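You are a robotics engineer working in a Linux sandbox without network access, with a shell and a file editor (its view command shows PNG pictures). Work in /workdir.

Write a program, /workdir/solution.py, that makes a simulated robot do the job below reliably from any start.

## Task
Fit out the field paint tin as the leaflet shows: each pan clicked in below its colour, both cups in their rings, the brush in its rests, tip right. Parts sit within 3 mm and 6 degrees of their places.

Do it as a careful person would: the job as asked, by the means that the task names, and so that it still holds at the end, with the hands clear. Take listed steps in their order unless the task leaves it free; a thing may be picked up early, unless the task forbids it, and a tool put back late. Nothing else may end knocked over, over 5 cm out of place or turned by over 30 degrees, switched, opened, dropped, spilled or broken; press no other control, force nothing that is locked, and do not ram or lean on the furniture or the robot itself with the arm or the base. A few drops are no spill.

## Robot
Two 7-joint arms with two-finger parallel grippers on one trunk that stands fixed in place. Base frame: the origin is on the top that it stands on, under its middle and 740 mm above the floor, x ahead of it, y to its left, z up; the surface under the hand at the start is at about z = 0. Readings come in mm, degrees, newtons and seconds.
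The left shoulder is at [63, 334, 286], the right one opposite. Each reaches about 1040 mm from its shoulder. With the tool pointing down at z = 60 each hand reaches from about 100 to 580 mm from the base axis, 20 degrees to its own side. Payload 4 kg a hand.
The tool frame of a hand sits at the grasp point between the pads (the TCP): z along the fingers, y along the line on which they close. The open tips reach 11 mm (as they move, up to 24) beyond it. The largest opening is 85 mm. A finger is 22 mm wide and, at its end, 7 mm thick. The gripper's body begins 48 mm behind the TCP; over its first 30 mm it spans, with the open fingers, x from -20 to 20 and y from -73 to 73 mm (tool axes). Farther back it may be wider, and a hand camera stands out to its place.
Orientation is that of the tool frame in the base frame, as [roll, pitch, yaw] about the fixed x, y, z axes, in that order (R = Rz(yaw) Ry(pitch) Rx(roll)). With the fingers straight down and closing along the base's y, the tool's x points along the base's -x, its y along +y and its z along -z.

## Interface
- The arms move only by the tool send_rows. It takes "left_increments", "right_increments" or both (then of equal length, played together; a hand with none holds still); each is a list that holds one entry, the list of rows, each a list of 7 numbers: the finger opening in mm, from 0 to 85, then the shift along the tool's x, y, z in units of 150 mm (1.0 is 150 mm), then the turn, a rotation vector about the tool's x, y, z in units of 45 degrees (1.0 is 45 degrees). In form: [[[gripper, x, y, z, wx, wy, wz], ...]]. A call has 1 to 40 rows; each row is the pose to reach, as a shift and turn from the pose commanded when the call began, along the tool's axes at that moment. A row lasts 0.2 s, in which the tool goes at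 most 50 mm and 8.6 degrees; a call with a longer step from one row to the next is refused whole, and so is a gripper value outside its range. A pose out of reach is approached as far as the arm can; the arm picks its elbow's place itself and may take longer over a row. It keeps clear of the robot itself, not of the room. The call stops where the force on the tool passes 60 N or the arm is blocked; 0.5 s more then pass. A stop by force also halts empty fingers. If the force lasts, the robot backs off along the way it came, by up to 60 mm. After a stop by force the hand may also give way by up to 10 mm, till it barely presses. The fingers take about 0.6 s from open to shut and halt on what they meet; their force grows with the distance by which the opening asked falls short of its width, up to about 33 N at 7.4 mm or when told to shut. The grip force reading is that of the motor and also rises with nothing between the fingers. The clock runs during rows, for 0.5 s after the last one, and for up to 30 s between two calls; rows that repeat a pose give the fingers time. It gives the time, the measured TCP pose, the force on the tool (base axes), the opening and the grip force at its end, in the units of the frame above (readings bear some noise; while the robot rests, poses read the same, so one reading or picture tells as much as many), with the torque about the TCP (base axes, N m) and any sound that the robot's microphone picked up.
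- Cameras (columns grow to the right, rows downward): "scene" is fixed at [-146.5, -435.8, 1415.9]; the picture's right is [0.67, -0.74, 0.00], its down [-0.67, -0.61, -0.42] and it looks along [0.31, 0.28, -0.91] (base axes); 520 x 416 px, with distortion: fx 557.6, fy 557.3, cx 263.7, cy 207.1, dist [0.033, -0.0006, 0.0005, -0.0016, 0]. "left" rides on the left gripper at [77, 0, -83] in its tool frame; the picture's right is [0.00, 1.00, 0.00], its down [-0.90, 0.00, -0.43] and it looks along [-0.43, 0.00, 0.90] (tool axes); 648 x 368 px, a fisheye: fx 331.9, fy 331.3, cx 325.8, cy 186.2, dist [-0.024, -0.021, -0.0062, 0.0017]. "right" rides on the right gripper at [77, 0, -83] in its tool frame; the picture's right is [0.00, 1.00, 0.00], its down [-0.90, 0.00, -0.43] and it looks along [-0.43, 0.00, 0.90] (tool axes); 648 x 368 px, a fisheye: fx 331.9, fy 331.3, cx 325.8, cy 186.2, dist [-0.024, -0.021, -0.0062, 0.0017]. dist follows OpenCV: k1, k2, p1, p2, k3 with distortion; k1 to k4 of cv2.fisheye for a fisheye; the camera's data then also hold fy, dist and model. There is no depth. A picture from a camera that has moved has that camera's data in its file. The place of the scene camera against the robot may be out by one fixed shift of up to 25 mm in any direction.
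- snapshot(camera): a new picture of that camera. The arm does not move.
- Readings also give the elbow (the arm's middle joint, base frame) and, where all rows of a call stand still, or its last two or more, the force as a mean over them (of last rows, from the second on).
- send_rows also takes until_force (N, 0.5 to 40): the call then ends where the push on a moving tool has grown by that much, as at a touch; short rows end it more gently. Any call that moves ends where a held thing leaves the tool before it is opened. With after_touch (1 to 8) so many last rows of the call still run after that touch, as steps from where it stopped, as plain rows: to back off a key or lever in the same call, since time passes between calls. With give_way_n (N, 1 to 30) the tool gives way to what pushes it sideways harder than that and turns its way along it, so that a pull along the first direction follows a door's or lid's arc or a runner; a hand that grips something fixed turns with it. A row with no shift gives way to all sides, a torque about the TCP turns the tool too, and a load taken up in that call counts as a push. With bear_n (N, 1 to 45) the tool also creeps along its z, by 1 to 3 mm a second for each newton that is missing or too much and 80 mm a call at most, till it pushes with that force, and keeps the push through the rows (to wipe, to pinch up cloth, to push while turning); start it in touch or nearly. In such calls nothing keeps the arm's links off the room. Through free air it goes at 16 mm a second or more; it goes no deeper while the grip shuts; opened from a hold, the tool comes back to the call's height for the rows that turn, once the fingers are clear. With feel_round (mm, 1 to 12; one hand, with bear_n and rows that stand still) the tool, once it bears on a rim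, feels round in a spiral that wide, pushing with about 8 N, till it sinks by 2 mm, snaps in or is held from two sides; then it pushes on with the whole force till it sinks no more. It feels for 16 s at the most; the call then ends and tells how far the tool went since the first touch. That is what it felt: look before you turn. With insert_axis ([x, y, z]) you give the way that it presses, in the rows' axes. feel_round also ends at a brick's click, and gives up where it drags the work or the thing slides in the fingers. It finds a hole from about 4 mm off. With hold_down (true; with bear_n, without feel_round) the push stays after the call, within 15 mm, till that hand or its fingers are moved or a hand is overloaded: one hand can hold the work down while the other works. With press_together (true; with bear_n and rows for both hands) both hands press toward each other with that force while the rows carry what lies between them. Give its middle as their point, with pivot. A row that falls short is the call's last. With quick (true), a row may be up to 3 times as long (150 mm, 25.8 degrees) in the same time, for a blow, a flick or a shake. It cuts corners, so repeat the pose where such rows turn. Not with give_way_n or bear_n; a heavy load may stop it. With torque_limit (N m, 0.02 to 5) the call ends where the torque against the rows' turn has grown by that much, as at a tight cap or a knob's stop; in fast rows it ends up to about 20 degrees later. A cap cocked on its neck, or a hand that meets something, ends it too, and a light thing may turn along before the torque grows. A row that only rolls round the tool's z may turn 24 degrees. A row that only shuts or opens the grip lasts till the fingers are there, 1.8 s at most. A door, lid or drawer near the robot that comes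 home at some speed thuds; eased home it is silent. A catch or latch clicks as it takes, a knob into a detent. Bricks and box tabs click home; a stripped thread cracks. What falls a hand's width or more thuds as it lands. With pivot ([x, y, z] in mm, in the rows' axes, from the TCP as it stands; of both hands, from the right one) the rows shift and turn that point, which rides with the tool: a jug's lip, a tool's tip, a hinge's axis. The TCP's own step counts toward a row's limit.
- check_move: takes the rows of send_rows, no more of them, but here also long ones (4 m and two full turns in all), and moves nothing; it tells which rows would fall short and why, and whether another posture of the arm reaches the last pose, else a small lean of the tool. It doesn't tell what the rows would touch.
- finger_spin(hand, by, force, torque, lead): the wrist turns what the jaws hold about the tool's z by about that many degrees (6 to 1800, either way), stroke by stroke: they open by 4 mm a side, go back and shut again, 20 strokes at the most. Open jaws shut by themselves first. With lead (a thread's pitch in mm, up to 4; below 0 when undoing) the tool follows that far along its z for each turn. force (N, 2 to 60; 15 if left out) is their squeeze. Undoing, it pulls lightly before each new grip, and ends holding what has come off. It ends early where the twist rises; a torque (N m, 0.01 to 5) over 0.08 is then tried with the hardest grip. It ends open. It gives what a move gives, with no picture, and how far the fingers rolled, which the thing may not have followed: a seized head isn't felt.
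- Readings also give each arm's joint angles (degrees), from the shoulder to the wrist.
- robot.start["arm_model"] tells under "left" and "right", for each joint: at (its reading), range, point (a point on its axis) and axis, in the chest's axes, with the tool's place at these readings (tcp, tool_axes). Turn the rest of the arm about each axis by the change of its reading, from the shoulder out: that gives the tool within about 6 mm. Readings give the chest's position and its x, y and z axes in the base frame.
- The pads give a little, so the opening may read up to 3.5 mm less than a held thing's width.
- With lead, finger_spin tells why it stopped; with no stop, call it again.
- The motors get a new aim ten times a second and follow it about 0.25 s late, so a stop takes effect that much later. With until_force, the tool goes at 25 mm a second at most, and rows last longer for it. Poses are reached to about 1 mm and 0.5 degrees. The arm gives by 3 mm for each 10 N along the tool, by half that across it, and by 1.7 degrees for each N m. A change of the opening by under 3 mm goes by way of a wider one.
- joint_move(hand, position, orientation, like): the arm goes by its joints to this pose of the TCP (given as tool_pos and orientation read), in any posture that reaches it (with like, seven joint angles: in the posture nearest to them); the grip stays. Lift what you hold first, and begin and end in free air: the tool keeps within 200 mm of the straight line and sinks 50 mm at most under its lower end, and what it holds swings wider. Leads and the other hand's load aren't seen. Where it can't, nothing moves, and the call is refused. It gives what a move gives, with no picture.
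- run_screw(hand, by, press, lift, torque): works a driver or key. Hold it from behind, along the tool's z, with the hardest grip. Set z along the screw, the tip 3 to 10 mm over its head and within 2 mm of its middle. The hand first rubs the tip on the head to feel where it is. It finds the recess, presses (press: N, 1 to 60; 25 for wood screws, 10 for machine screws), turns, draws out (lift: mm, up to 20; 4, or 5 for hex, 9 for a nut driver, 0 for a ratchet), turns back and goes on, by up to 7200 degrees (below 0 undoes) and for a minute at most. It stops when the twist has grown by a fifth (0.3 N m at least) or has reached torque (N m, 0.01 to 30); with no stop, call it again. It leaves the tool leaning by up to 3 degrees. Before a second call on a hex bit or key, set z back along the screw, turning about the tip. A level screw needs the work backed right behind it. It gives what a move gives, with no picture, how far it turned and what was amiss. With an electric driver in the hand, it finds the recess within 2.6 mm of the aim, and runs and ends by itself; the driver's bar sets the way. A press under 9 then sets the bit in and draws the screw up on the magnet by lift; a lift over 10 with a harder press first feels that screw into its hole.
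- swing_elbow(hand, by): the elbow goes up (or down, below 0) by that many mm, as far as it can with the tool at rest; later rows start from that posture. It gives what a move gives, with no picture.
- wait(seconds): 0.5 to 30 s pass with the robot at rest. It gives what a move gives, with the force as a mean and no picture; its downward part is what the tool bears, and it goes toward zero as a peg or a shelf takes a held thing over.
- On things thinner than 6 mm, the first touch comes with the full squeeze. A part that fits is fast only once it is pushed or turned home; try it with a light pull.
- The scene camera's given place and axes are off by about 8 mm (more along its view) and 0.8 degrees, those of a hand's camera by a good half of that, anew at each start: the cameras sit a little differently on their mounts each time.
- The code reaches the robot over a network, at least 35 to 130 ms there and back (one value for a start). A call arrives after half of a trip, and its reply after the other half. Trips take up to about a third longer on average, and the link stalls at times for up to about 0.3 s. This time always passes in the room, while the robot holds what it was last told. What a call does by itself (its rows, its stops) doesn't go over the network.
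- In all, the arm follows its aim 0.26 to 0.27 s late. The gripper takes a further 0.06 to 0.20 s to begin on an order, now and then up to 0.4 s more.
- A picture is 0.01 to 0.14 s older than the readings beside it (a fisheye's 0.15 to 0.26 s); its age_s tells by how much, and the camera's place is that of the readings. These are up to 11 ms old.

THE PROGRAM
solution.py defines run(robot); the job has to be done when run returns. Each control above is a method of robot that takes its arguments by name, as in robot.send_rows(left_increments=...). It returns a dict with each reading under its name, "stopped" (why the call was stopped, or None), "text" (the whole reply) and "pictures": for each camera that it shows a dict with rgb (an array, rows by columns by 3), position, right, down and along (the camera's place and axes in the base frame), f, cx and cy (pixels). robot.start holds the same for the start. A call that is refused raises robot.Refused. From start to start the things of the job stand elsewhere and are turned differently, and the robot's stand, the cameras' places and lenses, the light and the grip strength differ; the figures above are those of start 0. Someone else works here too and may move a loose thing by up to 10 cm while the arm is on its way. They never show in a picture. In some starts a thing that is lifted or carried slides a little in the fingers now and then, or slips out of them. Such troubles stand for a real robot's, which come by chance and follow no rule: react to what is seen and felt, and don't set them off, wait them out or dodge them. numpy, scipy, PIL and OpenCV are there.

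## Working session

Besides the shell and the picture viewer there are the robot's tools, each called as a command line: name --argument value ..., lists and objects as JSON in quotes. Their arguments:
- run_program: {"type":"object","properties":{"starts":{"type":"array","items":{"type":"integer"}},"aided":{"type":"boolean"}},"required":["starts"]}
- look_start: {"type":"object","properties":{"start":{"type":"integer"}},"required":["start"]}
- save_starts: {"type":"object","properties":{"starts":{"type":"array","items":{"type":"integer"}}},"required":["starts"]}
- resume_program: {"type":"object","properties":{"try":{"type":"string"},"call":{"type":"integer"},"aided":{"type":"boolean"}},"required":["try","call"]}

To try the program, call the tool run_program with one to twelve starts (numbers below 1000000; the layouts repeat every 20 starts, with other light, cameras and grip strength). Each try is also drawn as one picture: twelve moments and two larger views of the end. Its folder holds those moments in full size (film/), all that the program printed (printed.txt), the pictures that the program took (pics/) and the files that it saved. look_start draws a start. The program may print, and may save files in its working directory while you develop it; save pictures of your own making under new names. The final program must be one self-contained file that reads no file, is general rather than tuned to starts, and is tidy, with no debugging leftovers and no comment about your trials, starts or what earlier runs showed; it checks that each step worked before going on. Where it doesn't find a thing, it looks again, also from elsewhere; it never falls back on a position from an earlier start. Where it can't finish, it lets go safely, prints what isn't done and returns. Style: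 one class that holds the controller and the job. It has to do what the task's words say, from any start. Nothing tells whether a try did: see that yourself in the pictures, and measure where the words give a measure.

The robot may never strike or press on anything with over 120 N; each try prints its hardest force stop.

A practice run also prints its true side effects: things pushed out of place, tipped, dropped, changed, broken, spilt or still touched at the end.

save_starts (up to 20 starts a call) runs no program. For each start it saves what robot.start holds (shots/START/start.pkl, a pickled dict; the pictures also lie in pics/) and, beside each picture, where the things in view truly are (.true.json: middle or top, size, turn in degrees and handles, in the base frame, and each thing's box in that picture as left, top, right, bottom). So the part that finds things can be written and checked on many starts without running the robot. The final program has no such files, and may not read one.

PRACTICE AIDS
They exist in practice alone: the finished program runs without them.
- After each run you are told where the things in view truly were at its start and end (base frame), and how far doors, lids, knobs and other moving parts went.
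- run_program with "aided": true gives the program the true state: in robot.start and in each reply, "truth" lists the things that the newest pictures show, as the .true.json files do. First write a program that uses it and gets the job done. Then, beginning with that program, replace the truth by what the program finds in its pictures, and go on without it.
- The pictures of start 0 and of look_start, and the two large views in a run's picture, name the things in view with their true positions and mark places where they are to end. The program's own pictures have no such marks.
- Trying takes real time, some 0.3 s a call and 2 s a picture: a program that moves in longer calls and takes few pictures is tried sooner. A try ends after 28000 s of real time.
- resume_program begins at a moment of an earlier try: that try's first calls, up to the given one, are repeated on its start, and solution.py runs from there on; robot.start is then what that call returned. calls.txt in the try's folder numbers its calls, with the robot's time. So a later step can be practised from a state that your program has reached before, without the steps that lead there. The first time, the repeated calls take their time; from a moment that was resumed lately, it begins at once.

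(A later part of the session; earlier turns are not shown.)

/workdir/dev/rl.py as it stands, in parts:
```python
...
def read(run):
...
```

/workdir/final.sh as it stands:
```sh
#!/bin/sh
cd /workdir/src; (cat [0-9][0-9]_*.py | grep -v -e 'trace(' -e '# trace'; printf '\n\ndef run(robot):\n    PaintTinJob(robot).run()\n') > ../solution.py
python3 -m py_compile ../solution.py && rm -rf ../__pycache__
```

run_program --starts '[110]' --aided true

```text
start 110: the program ran to its end; ended at 659 s after 288 calls; force stops 0; side effects: none; picture: runs/015_start110/film.png
truly, at the start (base frame, mm): water cup middle [460.0, 140.0, 35.0], turned -90.0 degrees; water cup middle [460.0, -400.0, 35.0], turned -90.0 degrees; pocket brush middle [349.0, -355.0, 30.0], turned -90.0 degrees; yellow paint pan middle [320.0, 180.0, 25.0], turned -83.0 degrees; orange paint pan middle [210.0, -391.0, 25.0], turned -132.0 degrees; red paint pan middle [262.0, 205.0, 25.0], turned -23.0 degrees; pink paint pan middle [390.0, 180.0, 25.0], turned -98.0 degrees; purple paint pan middle [380.0, -430.0, 25.0], turned -86.0 degrees; blue paint pan middle [418.0, 69.0, 25.0], turned -77.0 degrees; teal paint pan middle [197.0, 31.0, 25.0], turned -105.0 degrees; green paint pan middle [256.0, -482.0, 25.0], turned 79.0 degrees; brown paint pan middle [310.0, 110.0, 25.0], turned -93.0 degrees; paint tin leaflet middle [625.0, 170.0, 133.0], turned -91.0 degrees; field paint tin lid middle [423.0, -130.0, 28.0], turned to -0.0 degrees (shut 180.0, open 0.0); drawing board middle [345.0, -130.0, 15.0], turned -90.0 degrees; field paint tin middle [305.0, -130.0, 26.0], turned -90.0 degrees
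truly, at the end (base frame, mm): water cup middle [304.0, 28.0, 39.0], turned -89.0 degrees; water cup middle [305.0, -291.0, 39.0], turned -91.0 degrees; pocket brush middle [271.0, -142.0, 31.0], turned -180.0 degrees; yellow paint pan middle [320.0, -27.0, 29.0], turned -90.0 degrees; orange paint pan middle [320.0, -53.0, 29.0], turned -90.0 degrees; red paint pan middle [262.0, 205.0, 25.0], turned -23.0 degrees; pink paint pan middle [321.0, -105.0, 29.0], turned -90.0 degrees; purple paint pan middle [321.0, -131.0, 29.0], turned -90.0 degrees; blue paint pan middle [418.0, 69.0, 25.0], turned -77.0 degrees; teal paint pan middle [197.0, 31.0, 25.0], turned -105.0 degrees; green paint pan middle [256.0, -482.0, 25.0], turned 79.0 degrees; brown paint pan middle [310.0, 110.0, 25.0], turned -93.0 degrees; paint tin leaflet middle [625.0, 170.0, 133.0], turned -91.0 degrees; blue painting shirt middle [633.0, -601.0, 38.0]; washing basket middle [627.0, -590.0, 30.0], turned -90.0 degrees
truly, parts that move: field paint tin lid turns from 180 (shut) to 0 (open) degrees: -0 at the start, -0 to -0 on the way, -0 at the end
False
  press [-0.9 -5.3  4.5] False
  press [ 0.  -0.1  5. ] False
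  press [ 0.8 -4.4  4.9] False
  press [ 0.4 -5.6  4.4] False
  confirm [1.  0.6 0. ] 0.1 2 0.4
  fit pan [229. 116.  25.] [-0. -0.  1.] 1 30 0.94
plan pan 1 208.9 left None [229. 116.  25.] [-0. -0.  1.] lean 0 cost -1
  confirm [ 0.1 -0.5  0. ] 0.1 30 0.95
  press [-0.2 -0.2  0.1] True
plan pan 2 230.6 left None [ 210. -391.   25.] [-0. -0.  1.] lean 5 cost 43
  confirm [-0.4 -0.3  0.1] 0.4 30 0.97
SLIDE pan 2 -3 0 9
  press [-0.2  0.8  2.9] False
  press [ 0.6 -0.5  2.4] False
  press [ 0.5 -1.2  1. ] True
plan pan 4 280.1 left None [391. 180.  25.] [ 0. -0.  1.] lean 0 cost 3
  confirm [-0.2 -0.1  0. ] 0.1 31 0.98
SLIDE pan 4 0 5 0
  press [-0.5 -0.4 -3.7] False
  press [-0.5 -0.1 -4.8] True
plan pan 5 305.9 right None [ 380. -430.   25.] [-0. -0.  1.] lean 0 cost 2
  confirm [ 0.2 -0.6 -0. ] 0.3 30 0.97
SLIDE pan 5 8 0 0
  confirm [ 2.1  2.1 -0. ] 0.2 2 0.41
  fit pan [ 390. -473.   25.] [ 0. -0.  1.] 1 30 0.96
plan pan 5 360.1 right None [ 390. -473.   25.] [ 0. -0.  1.] lean 0 cost -1
  confirm [-0.  -0.2 -0. ] 0.1 29 0.95
  press [-0.6 -0.1  2.4] True
inspect ('pan 4', 0.7, [0.7, -0.1, -0.4]) ('pan 5', 0.74, [0.8, -0.1, -0.3]) [('pan 5', 0.74, [0.8, -0.1, -0.3])]
plan left cup 397.8 left None [461. 140.  35.] [ 0. -0.  1.] lean 0 cost 2
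  confirm [-0.3 -0.2  0.1] 0.5 24 0.87
SLIDE left cup 5 0 0
  press [-0.1 -0.   8.4] False
  press [-3.4  3.5  0.2] False
plan right cup 448.1 right None [ 460. -400.   35.] [0. 0. 1.] lean 0 cost 2
  confirm [ 0.6 -0.6 -0. ] 0.1 25 0.88
SLIDE right cup 0 0 8
  tin [ 304.9  -130.18    0.07] -0.06 27.5 0.85
  press [0.2 0.1 7. ] False
  press [-1.4 -5.4  0.9] False
inspect ('pan 4', 0.71, [0.6, -0.2, -0.4]) ('right cup', 0.94, [1.0, -1.0, -0.4]) [('right cup', 0.94, [1.0, -1.0, -0.4])]
plan brush 524.3 right None [ 349. -355.   30.] [-0.  0.  1.] lean 0 cost -5
  confirm [ 0.3 -0.2  0.1] 0.4 33 0.77
SLIDE brush 5 0 0
  press [ 0.6  0.2 -0.3] False
The brush doesn't sit as it should.
inspect ('pan 4', 0.72, [0.9, -0.2, -0.4]) ('brush', 0.93, [1.2, -4.1, -0.3]) [('brush', 0.93, [1.2, -4.1, -0.3])]
  fit brush [ 271. -146.   30.] [0. 0. 1.] 3 80 0.6
plan brush 593.4 right None [ 271. -146.   30.] [0. 0. 1.] lean 0 cost 4
  confirm [-0.3  0.3  0.9] 0.7 32 0.67
  press [ 0.2 -0.5 -0.2] False
inspect ('pan 4', 0.7, [0.7, -0.1, -0.6]) ('right cup', 0.89, [0.8, -1.0, -0.6]) [('brush', 0.94, [1.0, 0.0, -0.6])]
Not in place: pan 3, pan 6, pan 7, pan 8, pan 9.
```

```bash
cd /workdir; ./final.sh; tail -5 solution.py; grep -c "trace\|Slider\|Recorder" solution.py; sed -n 15,32p runs/015_start110/printed.txt | cut -c1-200; cd dev; python3 moves.py ../runs/015* 2>&1 | cut -c1-220
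```

```text
        print(f"Not in place: {undone}." if undone else "The tin is fitted out.")


def run(robot):
    PaintTinJob(robot).run()
0
plan pan 1 112.1 left None [321. 180.  25.] [-0. -0.  1.] lean 0 cost 1
  confirm [-0.3  0.   0. ] 0.4 31 0.97
SLIDE pan 1 5 0 0
  press [-0.3 -0.   5.1] False
  press [-0.6 -4.6  4.9] False
  press [-0.9 -5.3  4.5] False
  press [ 0.  -0.1  5. ] False
  press [ 0.8 -4.4  4.9] False
  press [ 0.4 -5.6  4.4] False
  confirm [1.  0.6 0. ] 0.1 2 0.4
  fit pan [229. 116.  25.] [-0. -0.  1.] 1 30 0.94
plan pan 1 208.9 left None [229. 116.  25.] [-0. -0.  1.] lean 0 cost -1
  confirm [ 0.1 -0.5  0. ] 0.1 30 0.95
  press [-0.2 -0.2  0.1] True
plan pan 2 230.6 left None [ 210. -391.   25.] [-0. -0.  1.] lean 5 cost 43
  confirm [-0.4 -0.3  0.1] 0.4 30 0.97
SLIDE pan 2 -3 0 9
  press [-0.2  0.8  2.9] False
== ../runs/015_start110
   205 send_rows 445.5 [] stopped in row 2 (left hand): it sank and bears again, or is held from two sides; the comm
```

```bash
cd /workdir; python3 - <<'E'
import ast,re,collections
s=open('solution.py').read(); t=ast.parse(s)
names=collections.Counter(re.findall(r'[A-Za-z_]\w*',s))
defs=[n.name for n in ast.walk(t) if isinstance(n,(ast.FunctionDef,ast.ClassDef))]
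top=[x.id for n in t.body if isinstance(n,ast.Assign) for tg in n.targets for x in ast.walk(tg) if isinstance(x,ast.Name)]
imp=[a.asname or a.name for n in t.body if isinstance(n,(ast.Import,ast.ImportFrom)) for a in n.names]
print('unused',[n for n in defs+top+imp if names[n]<2])
for f in ast.walk(t):
    if isinstance(f,ast.FunctionDef):
        st={x.id for x in ast.walk(f) if isinstance(x,ast.Name) and isinstance(x.ctx,ast.Store)}|{a.arg for a in f.args.args}
        ld={x.id for x in ast.walk(f) if isinstance(x,ast.Name) and isinstance(x.ctx,ast.Load)}
        if st-ld-{'_','self'}: print(f.name,st-ld-{'_','self'})
attrs=collections.Counter(x.attr for x in ast.walk(t) if isinstance(x,ast.Attribute) and isinstance(x.ctx,ast.Load))
kw={k.arg for c in ast.walk(t) if isinstance(c,ast.Call) and getattr(c.func,'id','')=='Record' for k in c.keywords if k.arg}|{x.attr for x in ast.walk(t) if isinstance(x,ast.Attribute) and isinstance(x.ctx,ast.Store)}
print('unread fields',[k for k in kw if not attrs[k]])
print('classes',[n.name for n in ast.walk(t) if isinstance(n,ast.ClassDef)])
E
grep -n "#" solution.py | grep -v "# ---" | cut -c1-170; grep -n "print(" solution.py; sed -n '/def inspect/,$p' solution.py
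```

```text
unused ['__init__']
unread fields []
classes ['PaintTinJob']
18:# The tin and its surroundings, in the tin's frame.
25:FIXTURES = [  # boxes as x, y and z ranges
26:    (-900, 900, -1500, 1500, -100, 0),  # table
29:    (-5, -2.5, -119, 119, 0, RAIL_TOP), (34.5, 38, -119, 119, 0, RAIL_TOP),  # the bays' rails
31:    (-58, -54, -126, 126, 0, 34), (54, 64, -126, 126, 0, 34),  # the tin's and the lid's walls
34:    (-43, -25, 41, 49, 0, 32), (-43, -25, -34, -26, 0, 32),  # the brush's rests
35:    (-24, 24, 126, 187, 0, 30), (-24, 24, -187, -126, 0, 30),  # rings
37:    (30, 60, 126, 135, 0, 26), (30, 60, -135, -126, 0, 26),  # cleats
38:    *[(x - 5, x + 5, -245, -205, 0, STAND_TOP) for x in (-15, 70)],  # the brush's stand
40:    *[(218 + 0.48 * z, 450, 60, 570, 0, z + 28) for z in range(0, 270, 28)],  # leaflet
41:    (220, 450, -720, 0, 0, 125),  # trays
42:    (445, 900, -1500, 1500, 0, 2000), (-900, 900, 618, 900, 0, 2000),  # room walls
44:TRUNK = [((0, 0, 0), (0, 0, 20), 52), ((-90, 0, 98), (48, 0, 98), 34),  # capsules, base frame
47:# The parts. A pan's and a cup's z is up, a pan's y its length; the brush's x points to its tip.
55:# Grips, in a part's frame: the point that the fingers aim at, and how far their tips pass it.
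62:SAFE_HEIGHT, CARRY_HEIGHT = 60.0, 66.0  # above anything that stands on the board or in the tin
64:# Where the cameras search, in the tin's frame, on its left; mirrored for its right.
69:# The hand camera in the tool's frame.
1012:        if kind != "brush":  # a part neither floats nor sinks into what it rests on
1042:        if kind == "brush":  # it may lie across things, and its handle fits nearly as well end for end
1044:        if leaning or kind == "brush":  # with all six ways free, a fit needs a second run to settle
1254:    #
1255:    # A plan takes a part either straight to its place (`turns` is None) or to a free spot on the
1256:    # board, where it is left that many quarter turns from upright.
1576:                parts[0].certain = False  # what can't be gripped may be no part at all
1587:        error = (seen[:3, 3] - place.point) * (1, 1, 0.6)  # pictures tell heights less well
1630:            except Exception as reason:  # whatever goes wrong, the hands let go and the outcome is told
1395:            print(f"A {load.part.kind} slipped out of the {hand} hand.")
1600:                    print(f"The {place.name} doesn't sit as it should.")
1631:                print(f"Stopped: {reason!r}.")
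1633:        print(f"Not in place: {undone}." if undone else "The tin is fitted out.")
    def inspect(self):
        """Look the tin over. Parts that don't sit as they should count as loose again."""
        pictures = self.look_at(apply(self.tin, 10 * X + 30 * Z), 215, [slanted(0, 25), slanted(180, 20)])
        self.track_tin(pictures)
        for place in self.places:
            if place.part and self.best_views(pictures, place.part.pose[:3, 3]):
                part = place.part
                part.pose = self.refit(part.kind, part.pose, pictures, (3, 3, 1.5, 3, 3, 3))
                share = self.likeness(part.kind, part.pose, pictures)[1]
                if share < 0.55 or not self.sits(part, place):
                    print(f"The {place.name} doesn't sit as it should.")
                    self.lose(part)

    def undone(self, kinds):
        return [place for place in self.places if place.kind in kinds and not place.part]

    def fit_out(self):
        """Pans, cups and brush in turn; each stage is inspected, and mended, before the next."""
        self.get_ready()
        for stage in range(len(COUNT)):
            kinds = list(COUNT)[:stage + 1]
            for _ in range(3):
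                places = [place for place in self.undone(kinds) if place.tries < 4]
                for place in places:
                    self.fill(place)
                if places:
                    self.inspect()

    def stand_clear(self):
        """Set down whatever a hand still holds, and take the hands away from the tin."""
        for hand in HANDS:
            if self.held[hand]:
                self.set_down(Record(hand=hand, width=self.state[hand + "_opening"]), None)
        if self.working:
            self.park(self.working)

    def run(self):
        for step in (self.fit_out, self.stand_clear):
            try:
                step()
            except Exception as reason:  # whatever goes wrong, the hands let go and the outcome is told
                print(f"Stopped: {reason!r}.")
        undone = ", ".join(place.name for place in self.undone(COUNT))
        print(f"Not in place: {undone}." if undone else "The tin is fitted out.")


def run(robot):
    PaintTinJob(robot).run()
```

run_program --starts '[203,205,207,208,211,212]'

```text
start 203: the program ran to its end; ended at 711 s after 271 calls; force stops 0; side effects: none; picture: runs/016_start203/film.png
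truly, at the start (base frame, mm): water cup middle [477.0, 68.0, 35.0], turned 69.0 degrees; water cup middle [460.0, -400.0, 35.0], turned -90.0 degrees; pocket brush middle [349.0, -355.0, 30.0], turned -90.0 degrees; yellow paint pan middle [320.0, 180.0, 25.0], turned -83.0 degrees; orange paint pan middle [252.0, -502.0, 25.0], turned -123.0 degrees; red paint pan middle [191.0, 184.0, 25.0], turned 39.0 degrees; pink paint pan middle [390.0, 180.0, 25.0], turned -98.0 degrees; purple paint pan middle [380.0, -430.0, 25.0], turned -86.0 degrees; blue paint pan middle [380.0, 110.0, 25.0], turned -90.0 degrees; teal paint pan middle [190.0, 65.0, 25.0], turned -167.0 degrees; green paint pan middle [310.0, -430.0, 25.0], turned -82.0 degrees; brown paint pan middle [310.0, 110.0, 25.0], turned -93.0 degrees; field paint tin lid middle [423.0, -130.0, 28.0], turned to -0.0 degrees (shut 180.0, open 0.0); drawing board middle [345.0, -130.0, 15.0], turned -90.0 degrees; field paint tin middle [305.0, -130.0, 26.0], turned -90.0 degrees; yellow painting shirt middle [621.0, -289.0, 38.0]
truly, at the end (base frame, mm): water cup middle [304.0, 29.0, 39.0], turned 69.0 degrees; water cup middle [304.0, -290.0, 39.0], turned -89.0 degrees; pocket brush middle [270.0, -142.0, 31.0], turned 180.0 degrees; yellow paint pan middle [320.0, -27.0, 29.0], turned -89.0 degrees; orange paint pan middle [320.0, -53.0, 29.0], turned -90.0 degrees; red paint pan middle [320.0, -79.0, 29.0], turned 90.0 degrees; pink paint pan middle [320.0, -105.0, 29.0], turned -90.0 degrees; purple paint pan middle [320.0, -131.0, 29.0], turned -90.0 degrees; blue paint pan middle [320.0, -157.0, 29.0], turned -91.0 degrees; teal paint pan middle [320.0, -183.0, 29.0], turned 90.0 degrees;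 green paint pan middle [320.0, -209.0, 29.0], turned -90.0 degrees; brown paint pan middle [320.0, -235.0, 29.0], turned -90.0 degrees; paint tin leaflet middle [629.0, 205.0, 133.0], turned -90.0 degrees; blue painting shirt middle [633.0, -601.0, 38.0]; washing basket middle [627.0, -590.0, 30.0], turned -90.0 degrees
truly, parts that move: field paint tin lid turns from 180 (shut) to 0 (open) degrees: -0 at the start, -0 to -0 on the way, -0 at the end
The tin is fitted out.

start 205: the program ran to its end; ended at 666 s after 290 calls; force stops 0; side effects: none; picture: runs/016_start205/film.png
truly, at the start (base frame, mm): water cup middle [460.0, 190.0, 35.0], turned -90.0 degrees; water cup middle [460.0, -350.0, 35.0], turned -90.0 degrees; pocket brush middle [349.0, -305.0, 30.0], turned -90.0 degrees; yellow paint pan middle [320.0, 230.0, 25.0], turned -83.0 degrees; orange paint pan middle [238.0, -402.0, 25.0], turned -116.0 degrees; red paint pan middle [181.0, 234.0, 25.0], turned 104.0 degrees; pink paint pan middle [390.0, 230.0, 25.0], turned -98.0 degrees; purple paint pan middle [380.0, -380.0, 25.0], turned -86.0 degrees; blue paint pan middle [402.0, 124.0, 25.0], turned -32.0 degrees; teal paint pan middle [207.0, 58.0, 25.0], turned 15.0 degrees; green paint pan middle [310.0, -380.0, 25.0], turned -82.0 degrees; brown paint pan middle [310.0, 160.0, 25.0], turned -93.0 degrees; field paint tin lid middle [423.0, -80.0, 28.0], turned to -0.0 degrees (shut 180.0, open 0.0); drawing board middle [345.0, -80.0, 15.0], turned -90.0 degrees; field paint tin middle [305.0, -80.0, 26.0], turned -90.0 degrees; paint tin leaflet middle [630.0, 220.0, 133.0], turned -90.0 degrees
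truly, at the end (base frame, mm): water cup middle [304.0, 80.0, 39.0], turned -90.0 degrees; water cup middle [305.0, -238.0, 39.0], turned -89.0 degrees; pocket brush middle [270.0, -91.0, 31.0], turned -180.0 degrees; yellow paint pan middle [320.0, 25.0, 29.0], turned -90.0 degrees; orange paint pan middle [320.0, -1.0, 29.0], turned -90.0 degrees; red paint pan middle [320.0, -27.0, 29.0], turned 91.0 degrees; pink paint pan middle [320.0, -53.0, 29.0], turned -90.0 degrees; purple paint pan middle [320.0, -79.0, 29.0], turned -90.0 degrees; blue paint pan middle [320.0, -105.0, 29.0], turned -89.0 degrees; teal paint pan middle [320.0, -131.0, 29.0], turned -90.0 degrees; green paint pan middle [320.0, -157.0, 29.0], turned -90.0 degrees; brown paint pan middle [320.0, -183.0, 29.0], turned -90.0 degrees; paint tin leaflet middle [630.0, 220.0, 133.0], turned -90.0 degrees; blue painting shirt middle [633.0, -551.0, 38.0]; washing basket middle [627.0, -540.0, 30.0], turned -90.0 degrees; field paint tin lid middle [423.0, -79.0, 28.0], turned to -0.0 degrees (shut 180.0, open 0.0)
truly, parts that move: field paint tin lid turns from 180 (shut) to 0 (open) degrees: -0 at the start, -0 to -0 on the way, -0 at the end
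The tin is fitted out.

start 207: the program ran to its end; ended at 1034 s after 478 calls; force stops 0; side effects: none; picture: runs/016_start207/film.png
truly, at the start (base frame, mm): water cup middle [382.0, 51.0, 35.0], turned 99.0 degrees; water cup middle [410.0, -400.0, 35.0], turned -90.0 degrees; pocket brush middle [299.0, -355.0, 30.0], turned -90.0 degrees; yellow paint pan middle [219.0, 233.0, 25.0], turned -146.0 degrees; orange paint pan middle [101.0, -426.0, 11.0], turned -17.0 degrees; red paint pan middle [104.0, 184.0, 11.0], turned 40.0 degrees; pink paint pan middle [340.0, 180.0, 25.0], turned -98.0 degrees; purple paint pan middle [330.0, -430.0, 25.0], turned -86.0 degrees; blue paint pan middle [330.0, 110.0, 25.0], turned -90.0 degrees; teal paint pan middle [118.0, 72.0, 11.0], turned 11.0 degrees; green paint pan middle [260.0, -430.0, 25.0], turned -82.0 degrees; brown paint pan middle [260.0, 110.0, 25.0], turned -93.0 degrees; field paint tin lid middle [373.0, -130.0, 28.0], turned to -0.0 degrees (shut 180.0, open 0.0); drawing board middle [295.0, -130.0, 15.0], turned -90.0 degrees; field paint tin middle [255.0, -130.0, 26.0], turned -90.0 degrees; paint tin leaflet middle [580.0, 170.0, 133.0], turned -90.0 degrees
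truly, at the end (base frame, mm): water cup middle [256.0, 28.0, 39.0], turned 99.0 degrees; water cup middle [255.0, -289.0, 39.0], turned 0.0 degrees; pocket brush middle [222.0, -142.0, 31.0], turned -180.0 degrees; yellow paint pan middle [271.0, -27.0, 29.0], turned -90.0 degrees; orange paint pan middle [271.0, -53.0, 29.0], turned -90.0 degrees; red paint pan middle [271.0, -79.0, 29.0], turned -89.0 degrees; pink paint pan middle [271.0, -105.0, 29.0], turned -90.0 degrees; purple paint pan middle [271.0, -131.0, 29.0], turned -90.0 degrees; blue paint pan middle [271.0, -157.0, 29.0], turned -90.0 degrees; teal paint pan middle [271.0, -183.0, 29.0], turned 90.0 degrees; green paint pan middle [271.0, -209.0, 29.0], turned 90.0 degrees; brown paint pan middle [271.0, -235.0, 29.0], turned -90.0 degrees; paint tin leaflet middle [580.0, 170.0, 133.0], turned -90.0 degrees; blue painting shirt middle [583.0, -601.0, 38.0]; washing basket middle [577.0, -590.0, 30.0], turned -90.0 degrees; yellow painting shirt middle [571.0, -289.0, 38.0]
truly, parts that move: field paint tin lid turns from 180 (shut) to 0 (open) degrees: -0 at the start, -0 to -0 on the way, -0 at the end
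The tin is fitted out.

start 208: the program ran to its end; ended at 757 s after 358 calls; force stops 0; side effects: none; picture: runs/016_start208/film.png
truly, at the start (base frame, mm): water cup middle [426.0, 150.0, 35.0], turned -23.0 degrees; water cup middle [460.0, -300.0, 35.0], turned -90.0 degrees; pocket brush middle [349.0, -255.0, 30.0], turned -90.0 degrees; yellow paint pan middle [320.0, 280.0, 25.0], turned -83.0 degrees; orange paint pan middle [187.0, -293.0, 25.0], turned -55.0 degrees; red paint pan middle [178.0, 372.0, 11.0], turned -179.0 degrees; pink paint pan middle [390.0, 280.0, 25.0], turned -98.0 degrees; purple paint pan middle [380.0, -330.0, 25.0], turned -86.0 degrees; blue paint pan middle [380.0, 210.0, 25.0], turned -90.0 degrees; teal paint pan middle [188.0, 234.0, 25.0], turned -108.0 degrees; green paint pan middle [251.0, -308.0, 25.0], turned -102.0 degrees; brown paint pan middle [310.0, 210.0, 25.0], turned -93.0 degrees; field paint tin lid middle [423.0, -30.0, 28.0], turned to -0.0 degrees (shut 180.0, open 0.0); field paint tin middle [305.0, -30.0, 26.0], turned -90.0 degrees; drawing board middle [345.0, -30.0, 15.0], turned -90.0 degrees; paint tin leaflet middle [630.0, 270.0, 133.0], turned -90.0 degrees
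truly, at the end (base frame, mm): water cup middle [304.0, 129.0, 39.0], turned -23.0 degrees; water cup middle [304.0, -189.0, 39.0], turned -89.0 degrees; pocket brush middle [270.0, -42.0, 31.0], turned -180.0 degrees; yellow paint pan middle [320.0, 74.0, 29.0], turned -90.0 degrees; orange paint pan middle [320.0, 48.0, 29.0], turned 90.0 degrees; red paint pan middle [320.0, 22.0, 29.0], turned 90.0 degrees; pink paint pan middle [320.0, -4.0, 29.0], turned -90.0 degrees; purple paint pan middle [320.0, -30.0, 29.0], turned -90.0 degrees; blue paint pan middle [320.0, -56.0, 29.0], turned -90.0 degrees; teal paint pan middle [320.0, -82.0, 29.0], turned -90.0 degrees; green paint pan middle [320.0, -108.0, 29.0], turned -90.0 degrees; brown paint pan middle [320.0, -134.0, 29.0], turned -90.0 degrees; paint tin leaflet middle [630.0, 270.0, 133.0], turned -90.0 degrees; blue painting shirt middle [633.0, -501.0, 38.0]; washing basket middle [627.0, -490.0, 30.0], turned -90.0 degrees; field paint tin lid middle [423.0, -30.0, 28.0], turned to -0.0 degrees (shut 180.0, open 0.0)
truly, parts that move: field paint tin lid turns from 180 (shut) to 0 (open) degrees: -0 at the start, -0 to -0 on the way, -0 at the end
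The tin is fitted out.

start 211: the program ran to its end; ended at 879 s after 365 calls; force stops 0; side effects: none; picture: runs/016_start211/film.png
truly, at the start (base frame, mm): water cup middle [410.0, 90.0, 35.0], turned -90.0 degrees; water cup middle [410.0, -450.0, 35.0], turned -90.0 degrees; pocket brush middle [299.0, -405.0, 30.0], turned -90.0 degrees; yellow paint pan middle [214.0, 129.0, 25.0], turned -20.0 degrees; orange paint pan middle [109.0, -501.0, 11.0], turned 157.0 degrees; red paint pan middle [169.0, 171.0, 25.0], turned 170.0 degrees; pink paint pan middle [340.0, 130.0, 25.0], turned -98.0 degrees; purple paint pan middle [330.0, -480.0, 25.0], turned -86.0 degrees; blue paint pan middle [330.0, 60.0, 25.0], turned -90.0 degrees; teal paint pan middle [97.0, 10.0, 7.0], turned -59.0 degrees; green paint pan middle [220.0, -524.0, 25.0], turned 174.0 degrees; brown paint pan middle [260.0, 60.0, 25.0], turned -93.0 degrees; paint tin leaflet middle [580.0, 120.0, 133.0], turned -90.0 degrees; field paint tin lid middle [373.0, -180.0, 28.0], turned to -0.0 degrees (shut 180.0, open 0.0); field paint tin middle [255.0, -180.0, 26.0], turned -90.0 degrees; drawing board middle [295.0, -180.0, 15.0], turned -90.0 degrees
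truly, at the end (base frame, mm): water cup middle [254.0, -21.0, 39.0], turned -88.0 degrees; water cup middle [255.0, -340.0, 39.0], turned 1.0 degrees; pocket brush middle [220.0, -192.0, 31.0], turned -180.0 degrees; orange paint pan middle [270.0, -103.0, 29.0], turned 90.0 degrees; red paint pan middle [270.0, -129.0, 29.0], turned 90.0 degrees; pink paint pan middle [270.0, -155.0, 29.0], turned -90.0 degrees; purple paint pan middle [270.0, -181.0, 29.0], turned -90.0 degrees; blue paint pan middle [270.0, -207.0, 29.0], turned -90.0 degrees; teal paint pan middle [270.0, -233.0, 29.0], turned 89.0 degrees; green paint pan middle [270.0, -259.0, 29.0], turned -90.0 degrees; brown paint pan middle [270.0, -285.0, 29.0], turned -90.0 degrees; blue painting shirt middle [583.0, -651.0, 38.0]; washing basket middle [577.0, -640.0, 30.0], turned -90.0 degrees; paint tin leaflet middle [580.0, 120.0, 133.0], turned -90.0 degrees; yellow painting shirt middle [572.0, -339.0, 38.0]; washing basket middle [577.0, -350.0, 30.0], turned -90.0 degrees
truly, parts that move: field paint tin lid turns from 180 (shut) to 0 (open) degrees: -0 at the start, -0 to -0 on the way, -0 at the end
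A pan slipped out of the left hand.
The tin is fitted out.

start 212: the program ran to its end; ended at 675 s after 272 calls; force stops 0; side effects: none; picture: runs/016_start212/film.png
truly, at the start (base frame, mm): water cup middle [460.0, 140.0, 35.0], turned -90.0 degrees; water cup middle [460.0, -400.0, 35.0], turned -90.0 degrees; pocket brush middle [349.0, -355.0, 30.0], turned -90.0 degrees; yellow paint pan middle [320.0, 180.0, 25.0], turned -83.0 degrees; orange paint pan middle [259.0, -507.0, 25.0], turned 54.0 degrees; red paint pan middle [271.0, 214.0, 25.0], turned 171.0 degrees; pink paint pan middle [390.0, 180.0, 25.0], turned -98.0 degrees; purple paint pan middle [380.0, -430.0, 25.0], turned -86.0 degrees; blue paint pan middle [424.0, 25.0, 25.0], turned 89.0 degrees; teal paint pan middle [223.0, 115.0, 25.0], turned 18.0 degrees; green paint pan middle [310.0, -430.0, 25.0], turned -82.0 degrees; brown paint pan middle [330.0, 90.0, 25.0], turned 102.0 degrees; field paint tin lid middle [423.0, -130.0, 28.0], turned to -0.0 degrees (shut 180.0, open 0.0); field paint tin middle [305.0, -130.0, 26.0], turned -90.0 degrees; drawing board middle [345.0, -130.0, 15.0], turned -90.0 degrees; paint tin leaflet middle [630.0, 170.0, 133.0], turned -90.0 degrees
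truly, at the end (base frame, mm): water cup middle [304.0, 30.0, 39.0], turned -90.0 degrees; water cup middle [304.0, -288.0, 39.0], turned -90.0 degrees; pocket brush middle [270.0, -141.0, 31.0], turned -180.0 degrees; yellow paint pan middle [320.0, -26.0, 29.0], turned -90.0 degrees; orange paint pan middle [320.0, -52.0, 29.0], turned 90.0 degrees; red paint pan middle [320.0, -78.0, 29.0], turned 90.0 degrees; pink paint pan middle [320.0, -104.0, 29.0], turned -90.0 degrees; purple paint pan middle [320.0, -130.0, 29.0], turned -90.0 degrees; blue paint pan middle [320.0, -156.0, 29.0], turned 90.0 degrees; teal paint pan middle [320.0, -182.0, 29.0], turned -90.0 degrees; green paint pan middle [320.0, -208.0, 29.0], turned -90.0 degrees; brown paint pan middle [320.0, -234.0, 29.0], turned 90.0 degrees; paint tin leaflet middle [630.0, 170.0, 133.0], turned -90.0 degrees; blue painting shirt middle [633.0, -601.0, 38.0]; washing basket middle [627.0, -590.0, 30.0], turned -90.0 degrees
truly, parts that move: field paint tin lid turns from 180 (shut) to 0 (open) degrees: -0 at the start, -0 to -0 on the way, -0 at the end
The tin is fitted out.
```

run_program --starts '[214,217,219,213,202,216]'

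```text
start 214: the program ran to its end; ended at 818 s after 355 calls; force stops 0; side effects: none; picture: runs/017_start214/film.png
truly, at the start (base frame, mm): water cup middle [448.0, 23.0, 35.0], turned -92.0 degrees; water cup middle [410.0, -450.0, 35.0], turned -90.0 degrees; pocket brush middle [299.0, -405.0, 30.0], turned -90.0 degrees; yellow paint pan middle [270.0, 130.0, 25.0], turned -83.0 degrees; orange paint pan middle [149.0, -535.0, 25.0], turned 134.0 degrees; red paint pan middle [120.0, 74.0, 17.0], turned -91.0 degrees; pink paint pan middle [340.0, 130.0, 25.0], turned -98.0 degrees; purple paint pan middle [330.0, -480.0, 25.0], turned -86.0 degrees; blue paint pan middle [330.0, 60.0, 25.0], turned -90.0 degrees; teal paint pan middle [113.0, -28.0, 11.0], turned 159.0 degrees; green paint pan middle [208.0, -472.0, 25.0], turned 86.0 degrees; brown paint pan middle [260.0, 60.0, 25.0], turned -93.0 degrees; field paint tin lid middle [373.0, -180.0, 28.0], turned to -0.0 degrees (shut 180.0, open 0.0); field paint tin middle [255.0, -180.0, 26.0], turned -90.0 degrees; drawing board middle [295.0, -180.0, 15.0], turned -90.0 degrees; paint tin leaflet middle [580.0, 120.0, 133.0], turned -90.0 degrees
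truly, at the end (base frame, mm): water cup middle [254.0, -21.0, 39.0], turned -122.0 degrees; water cup middle [255.0, -338.0, 39.0], turned -124.0 degrees; pocket brush middle [220.0, -190.0, 31.0], turned -180.0 degrees; yellow paint pan middle [270.0, -75.0, 29.0], turned -90.0 degrees; orange paint pan middle [270.0, -101.0, 29.0], turned 90.0 degrees; red paint pan middle [270.0, -127.0, 29.0], turned -90.0 degrees; pink paint pan middle [270.0, -153.0, 29.0], turned -90.0 degrees; purple paint pan middle [270.0, -179.0, 29.0], turned -90.0 degrees; blue paint pan middle [270.0, -205.0, 29.0], turned -90.0 degrees; teal paint pan middle [270.0, -231.0, 29.0], turned -90.0 degrees; green paint pan middle [270.0, -257.0, 29.0], turned -90.0 degrees; brown paint pan middle [270.0, -283.0, 29.0], turned -90.0 degrees; blue painting shirt middle [583.0, -651.0, 38.0]; washing basket middle [577.0, -640.0, 30.0], turned -90.0 degrees; paint tin leaflet middle [580.0, 120.0, 133.0], turned -90.0 degrees; yellow painting shirt middle [571.0, -339.0, 38.0]
truly, parts that move: field paint tin lid turns from 180 (shut) to 0 (open) degrees: -0 at the start, -0 to -0 on the way, -0 at the end
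The tin is fitted out.

start 217: the program ran to its end; ended at 709 s after 290 calls; force stops 0; side effects: none; picture: runs/017_start217/film.png
truly, at the start (base frame, mm): water cup middle [445.0, 100.0, 35.0], turned -152.0 degrees; water cup middle [460.0, -350.0, 35.0], turned -90.0 degrees; pocket brush middle [349.0, -305.0, 30.0], turned -90.0 degrees; yellow paint pan middle [320.0, 230.0, 25.0], turned -83.0 degrees; orange paint pan middle [226.0, -451.0, 25.0], turned -42.0 degrees; red paint pan middle [263.0, 294.0, 25.0], turned 37.0 degrees; pink paint pan middle [390.0, 230.0, 25.0], turned -98.0 degrees; purple paint pan middle [380.0, -380.0, 25.0], turned -86.0 degrees; blue paint pan middle [380.0, 160.0, 25.0], turned -90.0 degrees; teal paint pan middle [193.0, 160.0, 25.0], turned -19.0 degrees; green paint pan middle [273.0, -369.0, 25.0], turned -114.0 degrees; brown paint pan middle [310.0, 160.0, 25.0], turned -93.0 degrees; field paint tin lid middle [423.0, -80.0, 28.0], turned to -0.0 degrees (shut 180.0, open 0.0); field paint tin middle [305.0, -80.0, 26.0], turned -90.0 degrees; drawing board middle [345.0, -80.0, 15.0], turned -90.0 degrees; paint tin leaflet middle [623.0, 243.0, 133.0], turned -90.0 degrees
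truly, at the end (base frame, mm): water cup middle [304.0, 79.0, 39.0], turned -151.0 degrees; water cup middle [304.0, -239.0, 39.0], turned -89.0 degrees; pocket brush middle [270.0, -92.0, 31.0], turned 180.0 degrees; yellow paint pan middle [320.0, 23.0, 29.0], turned -90.0 degrees; orange paint pan middle [320.0, -3.0, 29.0], turned -90.0 degrees; red paint pan middle [320.0, -29.0, 29.0], turned -90.0 degrees; pink paint pan middle [320.0, -55.0, 29.0], turned -90.0 degrees; purple paint pan middle [320.0, -81.0, 29.0], turned -90.0 degrees; blue paint pan middle [320.0, -107.0, 29.0], turned -91.0 degrees; teal paint pan middle [320.0, -133.0, 29.0], turned -90.0 degrees; green paint pan middle [320.0, -159.0, 29.0], turned 90.0 degrees; brown paint pan middle [320.0, -185.0, 29.0], turned -91.0 degrees; paint tin leaflet middle [623.0, 243.0, 133.0], turned -90.0 degrees; blue painting shirt middle [633.0, -551.0, 38.0]; washing basket middle [627.0, -540.0, 30.0], turned -90.0 degrees; field paint tin lid middle [423.0, -80.0, 28.0], turned to -0.0 degrees (shut 180.0, open 0.0)
truly, parts that move: field paint tin lid turns from 180 (shut) to 0 (open) degrees: -0 at the start, -0 to -0 on the way, -0 at the end
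The tin is fitted out.

start 219: the program ran to its end; ended at 948 s after 413 calls; force stops 0; side effects: none; picture: runs/017_start219/film.png
truly, at the start (base frame, mm): water cup middle [363.0, 108.0, 35.0], turned 50.0 degrees; water cup middle [410.0, -350.0, 35.0], turned -90.0 degrees; pocket brush middle [299.0, -305.0, 30.0], turned -90.0 degrees; yellow paint pan middle [270.0, 230.0, 25.0], turned -83.0 degrees; orange paint pan middle [177.0, -498.0, 7.0], turned 78.0 degrees; red paint pan middle [216.0, 267.0, 25.0], turned 131.0 degrees; pink paint pan middle [340.0, 230.0, 25.0], turned -98.0 degrees; purple paint pan middle [330.0, -380.0, 25.0], turned -86.0 degrees; blue paint pan middle [330.0, 160.0, 25.0], turned -90.0 degrees; teal paint pan middle [97.0, 126.0, 7.0], turned -45.0 degrees; green paint pan middle [260.0, -380.0, 25.0], turned -82.0 degrees; brown paint pan middle [260.0, 160.0, 25.0], turned -93.0 degrees; field paint tin lid middle [373.0, -80.0, 28.0], turned to -0.0 degrees (shut 180.0, open 0.0); paint tin leaflet middle [580.0, 220.0, 133.0], turned -90.0 degrees; drawing board middle [295.0, -80.0, 15.0], turned -90.0 degrees; field paint tin middle [255.0, -80.0, 26.0], turned -90.0 degrees
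truly, at the end (base frame, mm): water cup middle [254.0, 79.0, 39.0], turned 50.0 degrees; water cup middle [254.0, -240.0, 39.0], turned 28.0 degrees; pocket brush middle [220.0, -92.0, 31.0], turned 180.0 degrees; yellow paint pan middle [270.0, 24.0, 29.0], turned -90.0 degrees; orange paint pan middle [270.0, -2.0, 29.0], turned 90.0 degrees; red paint pan middle [270.0, -28.0, 29.0], turned 90.0 degrees; pink paint pan middle [270.0, -54.0, 29.0], turned -91.0 degrees; purple paint pan middle [270.0, -80.0, 29.0], turned -90.0 degrees; blue paint pan middle [270.0, -106.0, 29.0], turned -90.0 degrees; teal paint pan middle [270.0, -132.0, 29.0], turned -90.0 degrees; green paint pan middle [270.0, -158.0, 29.0], turned -90.0 degrees; brown paint pan middle [270.0, -184.0, 29.0], turned -90.0 degrees; paint tin leaflet middle [580.0, 220.0, 133.0], turned -90.0 degrees; blue painting shirt middle [583.0, -551.0, 38.0]; washing basket middle [577.0, -540.0, 30.0], turned -90.0 degrees; field paint tin lid middle [373.0, -80.0, 28.0], turned to -0.0 degrees (shut 180.0, open 0.0)
truly, parts that move: field paint tin lid turns from 180 (shut) to 0 (open) degrees: -0 at the start, -0 to -0 on the way, -0 at the end
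The tin is fitted out.

start 213: the program ran to its end; ended at 2141 s after 785 calls; force stops 0; side effects: none; picture: runs/017_start213/film.png
truly, at the start (base frame, mm): water cup middle [461.0, 69.0, 35.0], turned -117.0 degrees; water cup middle [460.0, -400.0, 35.0], turned -90.0 degrees; pocket brush middle [349.0, -355.0, 30.0], turned -90.0 degrees; yellow paint pan middle [320.0, 180.0, 25.0], turned -83.0 degrees; orange paint pan middle [154.0, -468.0, 7.0], turned 6.0 degrees; red paint pan middle [219.0, 161.0, 25.0], turned -159.0 degrees; pink paint pan middle [390.0, 180.0, 25.0], turned -98.0 degrees; purple paint pan middle [380.0, -430.0, 25.0], turned -86.0 degrees; blue paint pan middle [398.0, 63.0, 25.0], turned -72.0 degrees; teal paint pan middle [158.0, 71.0, 7.0], turned 22.0 degrees; green paint pan middle [226.0, -491.0, 25.0], turned -131.0 degrees; brown paint pan middle [344.0, 81.0, 25.0], turned -105.0 degrees; field paint tin lid middle [423.0, -130.0, 28.0], turned to -0.0 degrees (shut 180.0, open 0.0); field paint tin middle [305.0, -130.0, 26.0], turned -90.0 degrees; drawing board middle [345.0, -130.0, 15.0], turned -90.0 degrees; paint tin leaflet middle [630.0, 170.0, 133.0], turned -90.0 degrees
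truly, at the end (base frame, mm): water cup middle [304.0, 29.0, 39.0], turned -116.0 degrees; water cup middle [304.0, -288.0, 39.0], turned -89.0 degrees; pocket brush middle [271.0, -142.0, 31.0], turned -180.0 degrees; yellow paint pan middle [320.0, -25.0, 29.0], turned -90.0 degrees; orange paint pan middle [-12.0, -520.0, 7.0], turned 80.0 degrees; red paint pan middle [320.0, -77.0, 29.0], turned 90.0 degrees; pink paint pan middle [320.0, -103.0, 29.0], turned -90.0 degrees; purple paint pan middle [320.0, -129.0, 29.0], turned -90.0 degrees; blue paint pan middle [320.0, -155.0, 29.0], turned -90.0 degrees; teal paint pan middle [320.0, -181.0, 29.0], turned 90.0 degrees; green paint pan middle [321.0, -208.0, 30.0], turned -90.0 degrees; brown paint pan middle [320.0, -233.0, 29.0], turned -90.0 degrees; paint tin leaflet middle [630.0, 170.0, 133.0], turned -90.0 degrees; blue painting shirt middle [633.0, -601.0, 38.0]; washing basket middle [627.0, -590.0, 30.0], turned -90.0 degrees
truly, parts that move: field paint tin lid turns from 180 (shut) to 0 (open) degrees: -0 at the start, -0 to -0 on the way, -0 at the end
A pan slipped out of the right hand.
Not in place: pan 2.

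start 202: the program ran to its end; ended at 773 s after 347 calls; force stops 0; side effects: none; picture: runs/017_start202/film.png
truly, at the start (base frame, mm): water cup middle [416.0, 97.0, 35.0], turned -111.0 degrees; water cup middle [410.0, -350.0, 35.0], turned -90.0 degrees; pocket brush middle [299.0, -305.0, 30.0], turned -90.0 degrees; yellow paint pan middle [200.0, 205.0, 25.0], turned 88.0 degrees; orange paint pan middle [183.0, -339.0, 25.0], turned 66.0 degrees; red paint pan middle [148.0, 259.0, 25.0], turned 35.0 degrees; pink paint pan middle [340.0, 230.0, 25.0], turned -98.0 degrees; purple paint pan middle [330.0, -380.0, 25.0], turned -86.0 degrees; blue paint pan middle [356.0, 123.0, 25.0], turned -140.0 degrees; teal paint pan middle [99.0, 136.0, 7.0], turned 180.0 degrees; green paint pan middle [260.0, -380.0, 25.0], turned -82.0 degrees; brown paint pan middle [260.0, 160.0, 25.0], turned -93.0 degrees; paint tin leaflet middle [580.0, 220.0, 133.0], turned -90.0 degrees; field paint tin lid middle [373.0, -80.0, 28.0], turned to -0.0 degrees (shut 180.0, open 0.0); field paint tin middle [255.0, -80.0, 26.0], turned -90.0 degrees; drawing board middle [295.0, -80.0, 15.0], turned -90.0 degrees
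truly, at the end (base frame, mm): water cup middle [255.0, 79.0, 39.0], turned -110.0 degrees; water cup middle [255.0, -240.0, 39.0], turned 30.0 degrees; pocket brush middle [220.0, -93.0, 31.0], turned 180.0 degrees; yellow paint pan middle [270.0, 24.0, 29.0], turned 90.0 degrees; orange paint pan middle [270.0, -2.0, 29.0], turned 90.0 degrees; red paint pan middle [270.0, -28.0, 29.0], turned 90.0 degrees; pink paint pan middle [270.0, -54.0, 29.0], turned -90.0 degrees; purple paint pan middle [270.0, -80.0, 29.0], turned -90.0 degrees; blue paint pan middle [270.0, -106.0, 29.0], turned -90.0 degrees; teal paint pan middle [270.0, -132.0, 29.0], turned -90.0 degrees; brown paint pan middle [270.0, -184.0, 29.0], turned -90.0 degrees; paint tin leaflet middle [580.0, 220.0, 133.0], turned -90.0 degrees; blue painting shirt middle [583.0, -551.0, 38.0]; washing basket middle [577.0, -540.0, 30.0], turned -90.0 degrees; field paint tin lid middle [373.0, -80.0, 28.0], turned to -0.0 degrees (shut 180.0, open 0.0); drawing board middle [295.0, -80.0, 15.0], turned -90.0 degrees
truly, parts that move: field paint tin lid turns from 180 (shut) to 0 (open) degrees: -0 at the start, -0 to -0 on the way, -0 at the end
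The tin is fitted out.

start 216: the program ran to its end; ended at 789 s after 324 calls; force stops 0; side effects: none; picture: runs/017_start216/film.png
truly, at the start (base frame, mm): water cup middle [410.0, 140.0, 35.0], turned -90.0 degrees; water cup middle [410.0, -400.0, 35.0], turned -90.0 degrees; pocket brush middle [299.0, -355.0, 30.0], turned -90.0 degrees; yellow paint pan middle [181.0, 243.0, 25.0], turned -126.0 degrees; orange paint pan middle [150.0, -469.0, 25.0], turned -83.0 degrees; red paint pan middle [101.0, 169.0, 7.0], turned 5.0 degrees; pink paint pan middle [340.0, 180.0, 25.0], turned -98.0 degrees; purple paint pan middle [330.0, -430.0, 25.0], turned -86.0 degrees; blue paint pan middle [330.0, 110.0, 25.0], turned -90.0 degrees; teal paint pan middle [149.0, 53.0, 25.0], turned -28.0 degrees; green paint pan middle [209.0, -483.0, 25.0], turned 70.0 degrees; brown paint pan middle [216.0, 149.0, 25.0], turned 27.0 degrees; field paint tin lid middle [373.0, -130.0, 28.0], turned to -0.0 degrees (shut 180.0, open 0.0); paint tin leaflet middle [583.0, 148.0, 133.0], turned -90.0 degrees; drawing board middle [295.0, -130.0, 15.0], turned -90.0 degrees; field paint tin middle [255.0, -130.0, 26.0], turned -90.0 degrees
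truly, at the end (base frame, mm): water cup middle [256.0, 30.0, 39.0], turned -88.0 degrees; water cup middle [254.0, -289.0, 39.0], turned 0.0 degrees; pocket brush middle [221.0, -141.0, 31.0], turned 180.0 degrees; yellow paint pan middle [272.0, -26.0, 29.0], turned -91.0 degrees; orange paint pan middle [271.0, -52.0, 29.0], turned -91.0 degrees; red paint pan middle [271.0, -78.0, 29.0], turned 90.0 degrees; pink paint pan middle [271.0, -104.0, 29.0], turned -89.0 degrees; purple paint pan middle [271.0, -130.0, 29.0], turned -90.0 degrees; blue paint pan middle [271.0, -156.0, 29.0], turned -89.0 degrees; teal paint pan middle [271.0, -182.0, 29.0], turned -89.0 degrees; green paint pan middle [271.0, -208.0, 29.0], turned -90.0 degrees; brown paint pan middle [271.0, -234.0, 29.0], turned -90.0 degrees; blue painting shirt middle [583.0, -601.0, 38.0]; paint tin leaflet middle [583.0, 148.0, 133.0], turned -90.0 degrees; washing basket middle [577.0, -590.0, 30.0], turned -90.0 degrees; yellow painting shirt middle [571.0, -289.0, 38.0]
truly, parts that move: field paint tin lid turns from 180 (shut) to 0 (open) degrees: -0 at the start, -0 to -0 on the way, -0 at the end
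The tin is fitted out.
```

```bash
cd /workdir; cp solution.py dev/final_b.py; R=runs/017_start213; ls $R; ls $R/pics | wc -l; ls $R/pics | head -20; wc $R/calls.txt; sed -n 60,135p $R/calls.txt | cut -c1-260
```

```text
calls.txt
film
film.png
pics
printed.txt
solution.py
400
000_left.json
000_left.png
000_right.json
000_right.png
000_scene.json
000_scene.png
007_right.json
007_right.png
011_right.json
011_right.png
016_right.json
016_right.png
021_right.json
021_right.png
025_right.json
025_right.png
029_right.json
029_right.png
032_right.json
032_right.png
  785  3140 17567 runs/017_start213/calls.txt
60 141.0 s send_rows
61 142.4 s send_rows
62 145.1 s send_rows
63 147.0 s joint_move
64 147.8 s send_rows
65 147.9 s snapshot
66 149.9 s send_rows
67 152.9 s send_rows
68 154.3 s send_rows
69 155.7 s send_rows
70 165.7 s joint_move
71 169.1 s joint_move
72 169.9 s send_rows
73 170.0 s snapshot
74 175.9 s joint_move
75 176.7 s send_rows
76 176.8 s snapshot
77 178.8 s joint_move
78 179.6 s send_rows
79 179.7 s snapshot
80 182.9 s send_rows
81 183.9 s joint_move
82 187.8 s joint_move
83 192.5 s joint_move
84 193.4 s joint_move
85 194.2 s send_rows
86 194.3 s snapshot
87 196.5 s send_rows
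88 198.3 s send_rows
89 200.3 s send_rows
90 203.7 s send_rows
91 206.6 s joint_move
92 207.8 s send_rows
93 211.4 s joint_move
94 213.4 s send_rows
95 214.3 s send_rows
96 214.3 s snapshot
97 221.4 s joint_move
98 222.3 s send_rows
99 222.3 s snapshot
100 225.1 s joint_move
101 225.9 s send_rows
102 226.0 s snapshot
103 234.7 s joint_move
104 235.5 s send_rows
105 235.5 s snapshot
106 241.2 s joint_move
107 242.0 s send_rows
108 242.1 s snapshot
109 244.3 s joint_move
110 245.1 s send_rows
111 245.2 s snapshot
112 248.2 s send_rows
113 252.7 s joint_move
114 257.9 s joint_move
115 258.7 s send_rows
116 258.8 s snapshot
117 262.7 s joint_move
118 264.1 s send_rows
119 264.9 s send_rows
120 265.0 s snapshot
121 271.9 s joint_move
122 272.7 s send_rows
123 272.8 s snapshot
124 276.0 s joint_move
125 276.8 s send_rows
126 276.9 s snapshot
127 282.2 s joint_move
128 286.4 s joint_move
129 287.2 s send_rows
130 287.3 s snapshot
131 293.7 s joint_move
132 294.5 s send_rows
133 294.6 s snapshot
134 297.0 s joint_move
135 297.8 s send_rows
```

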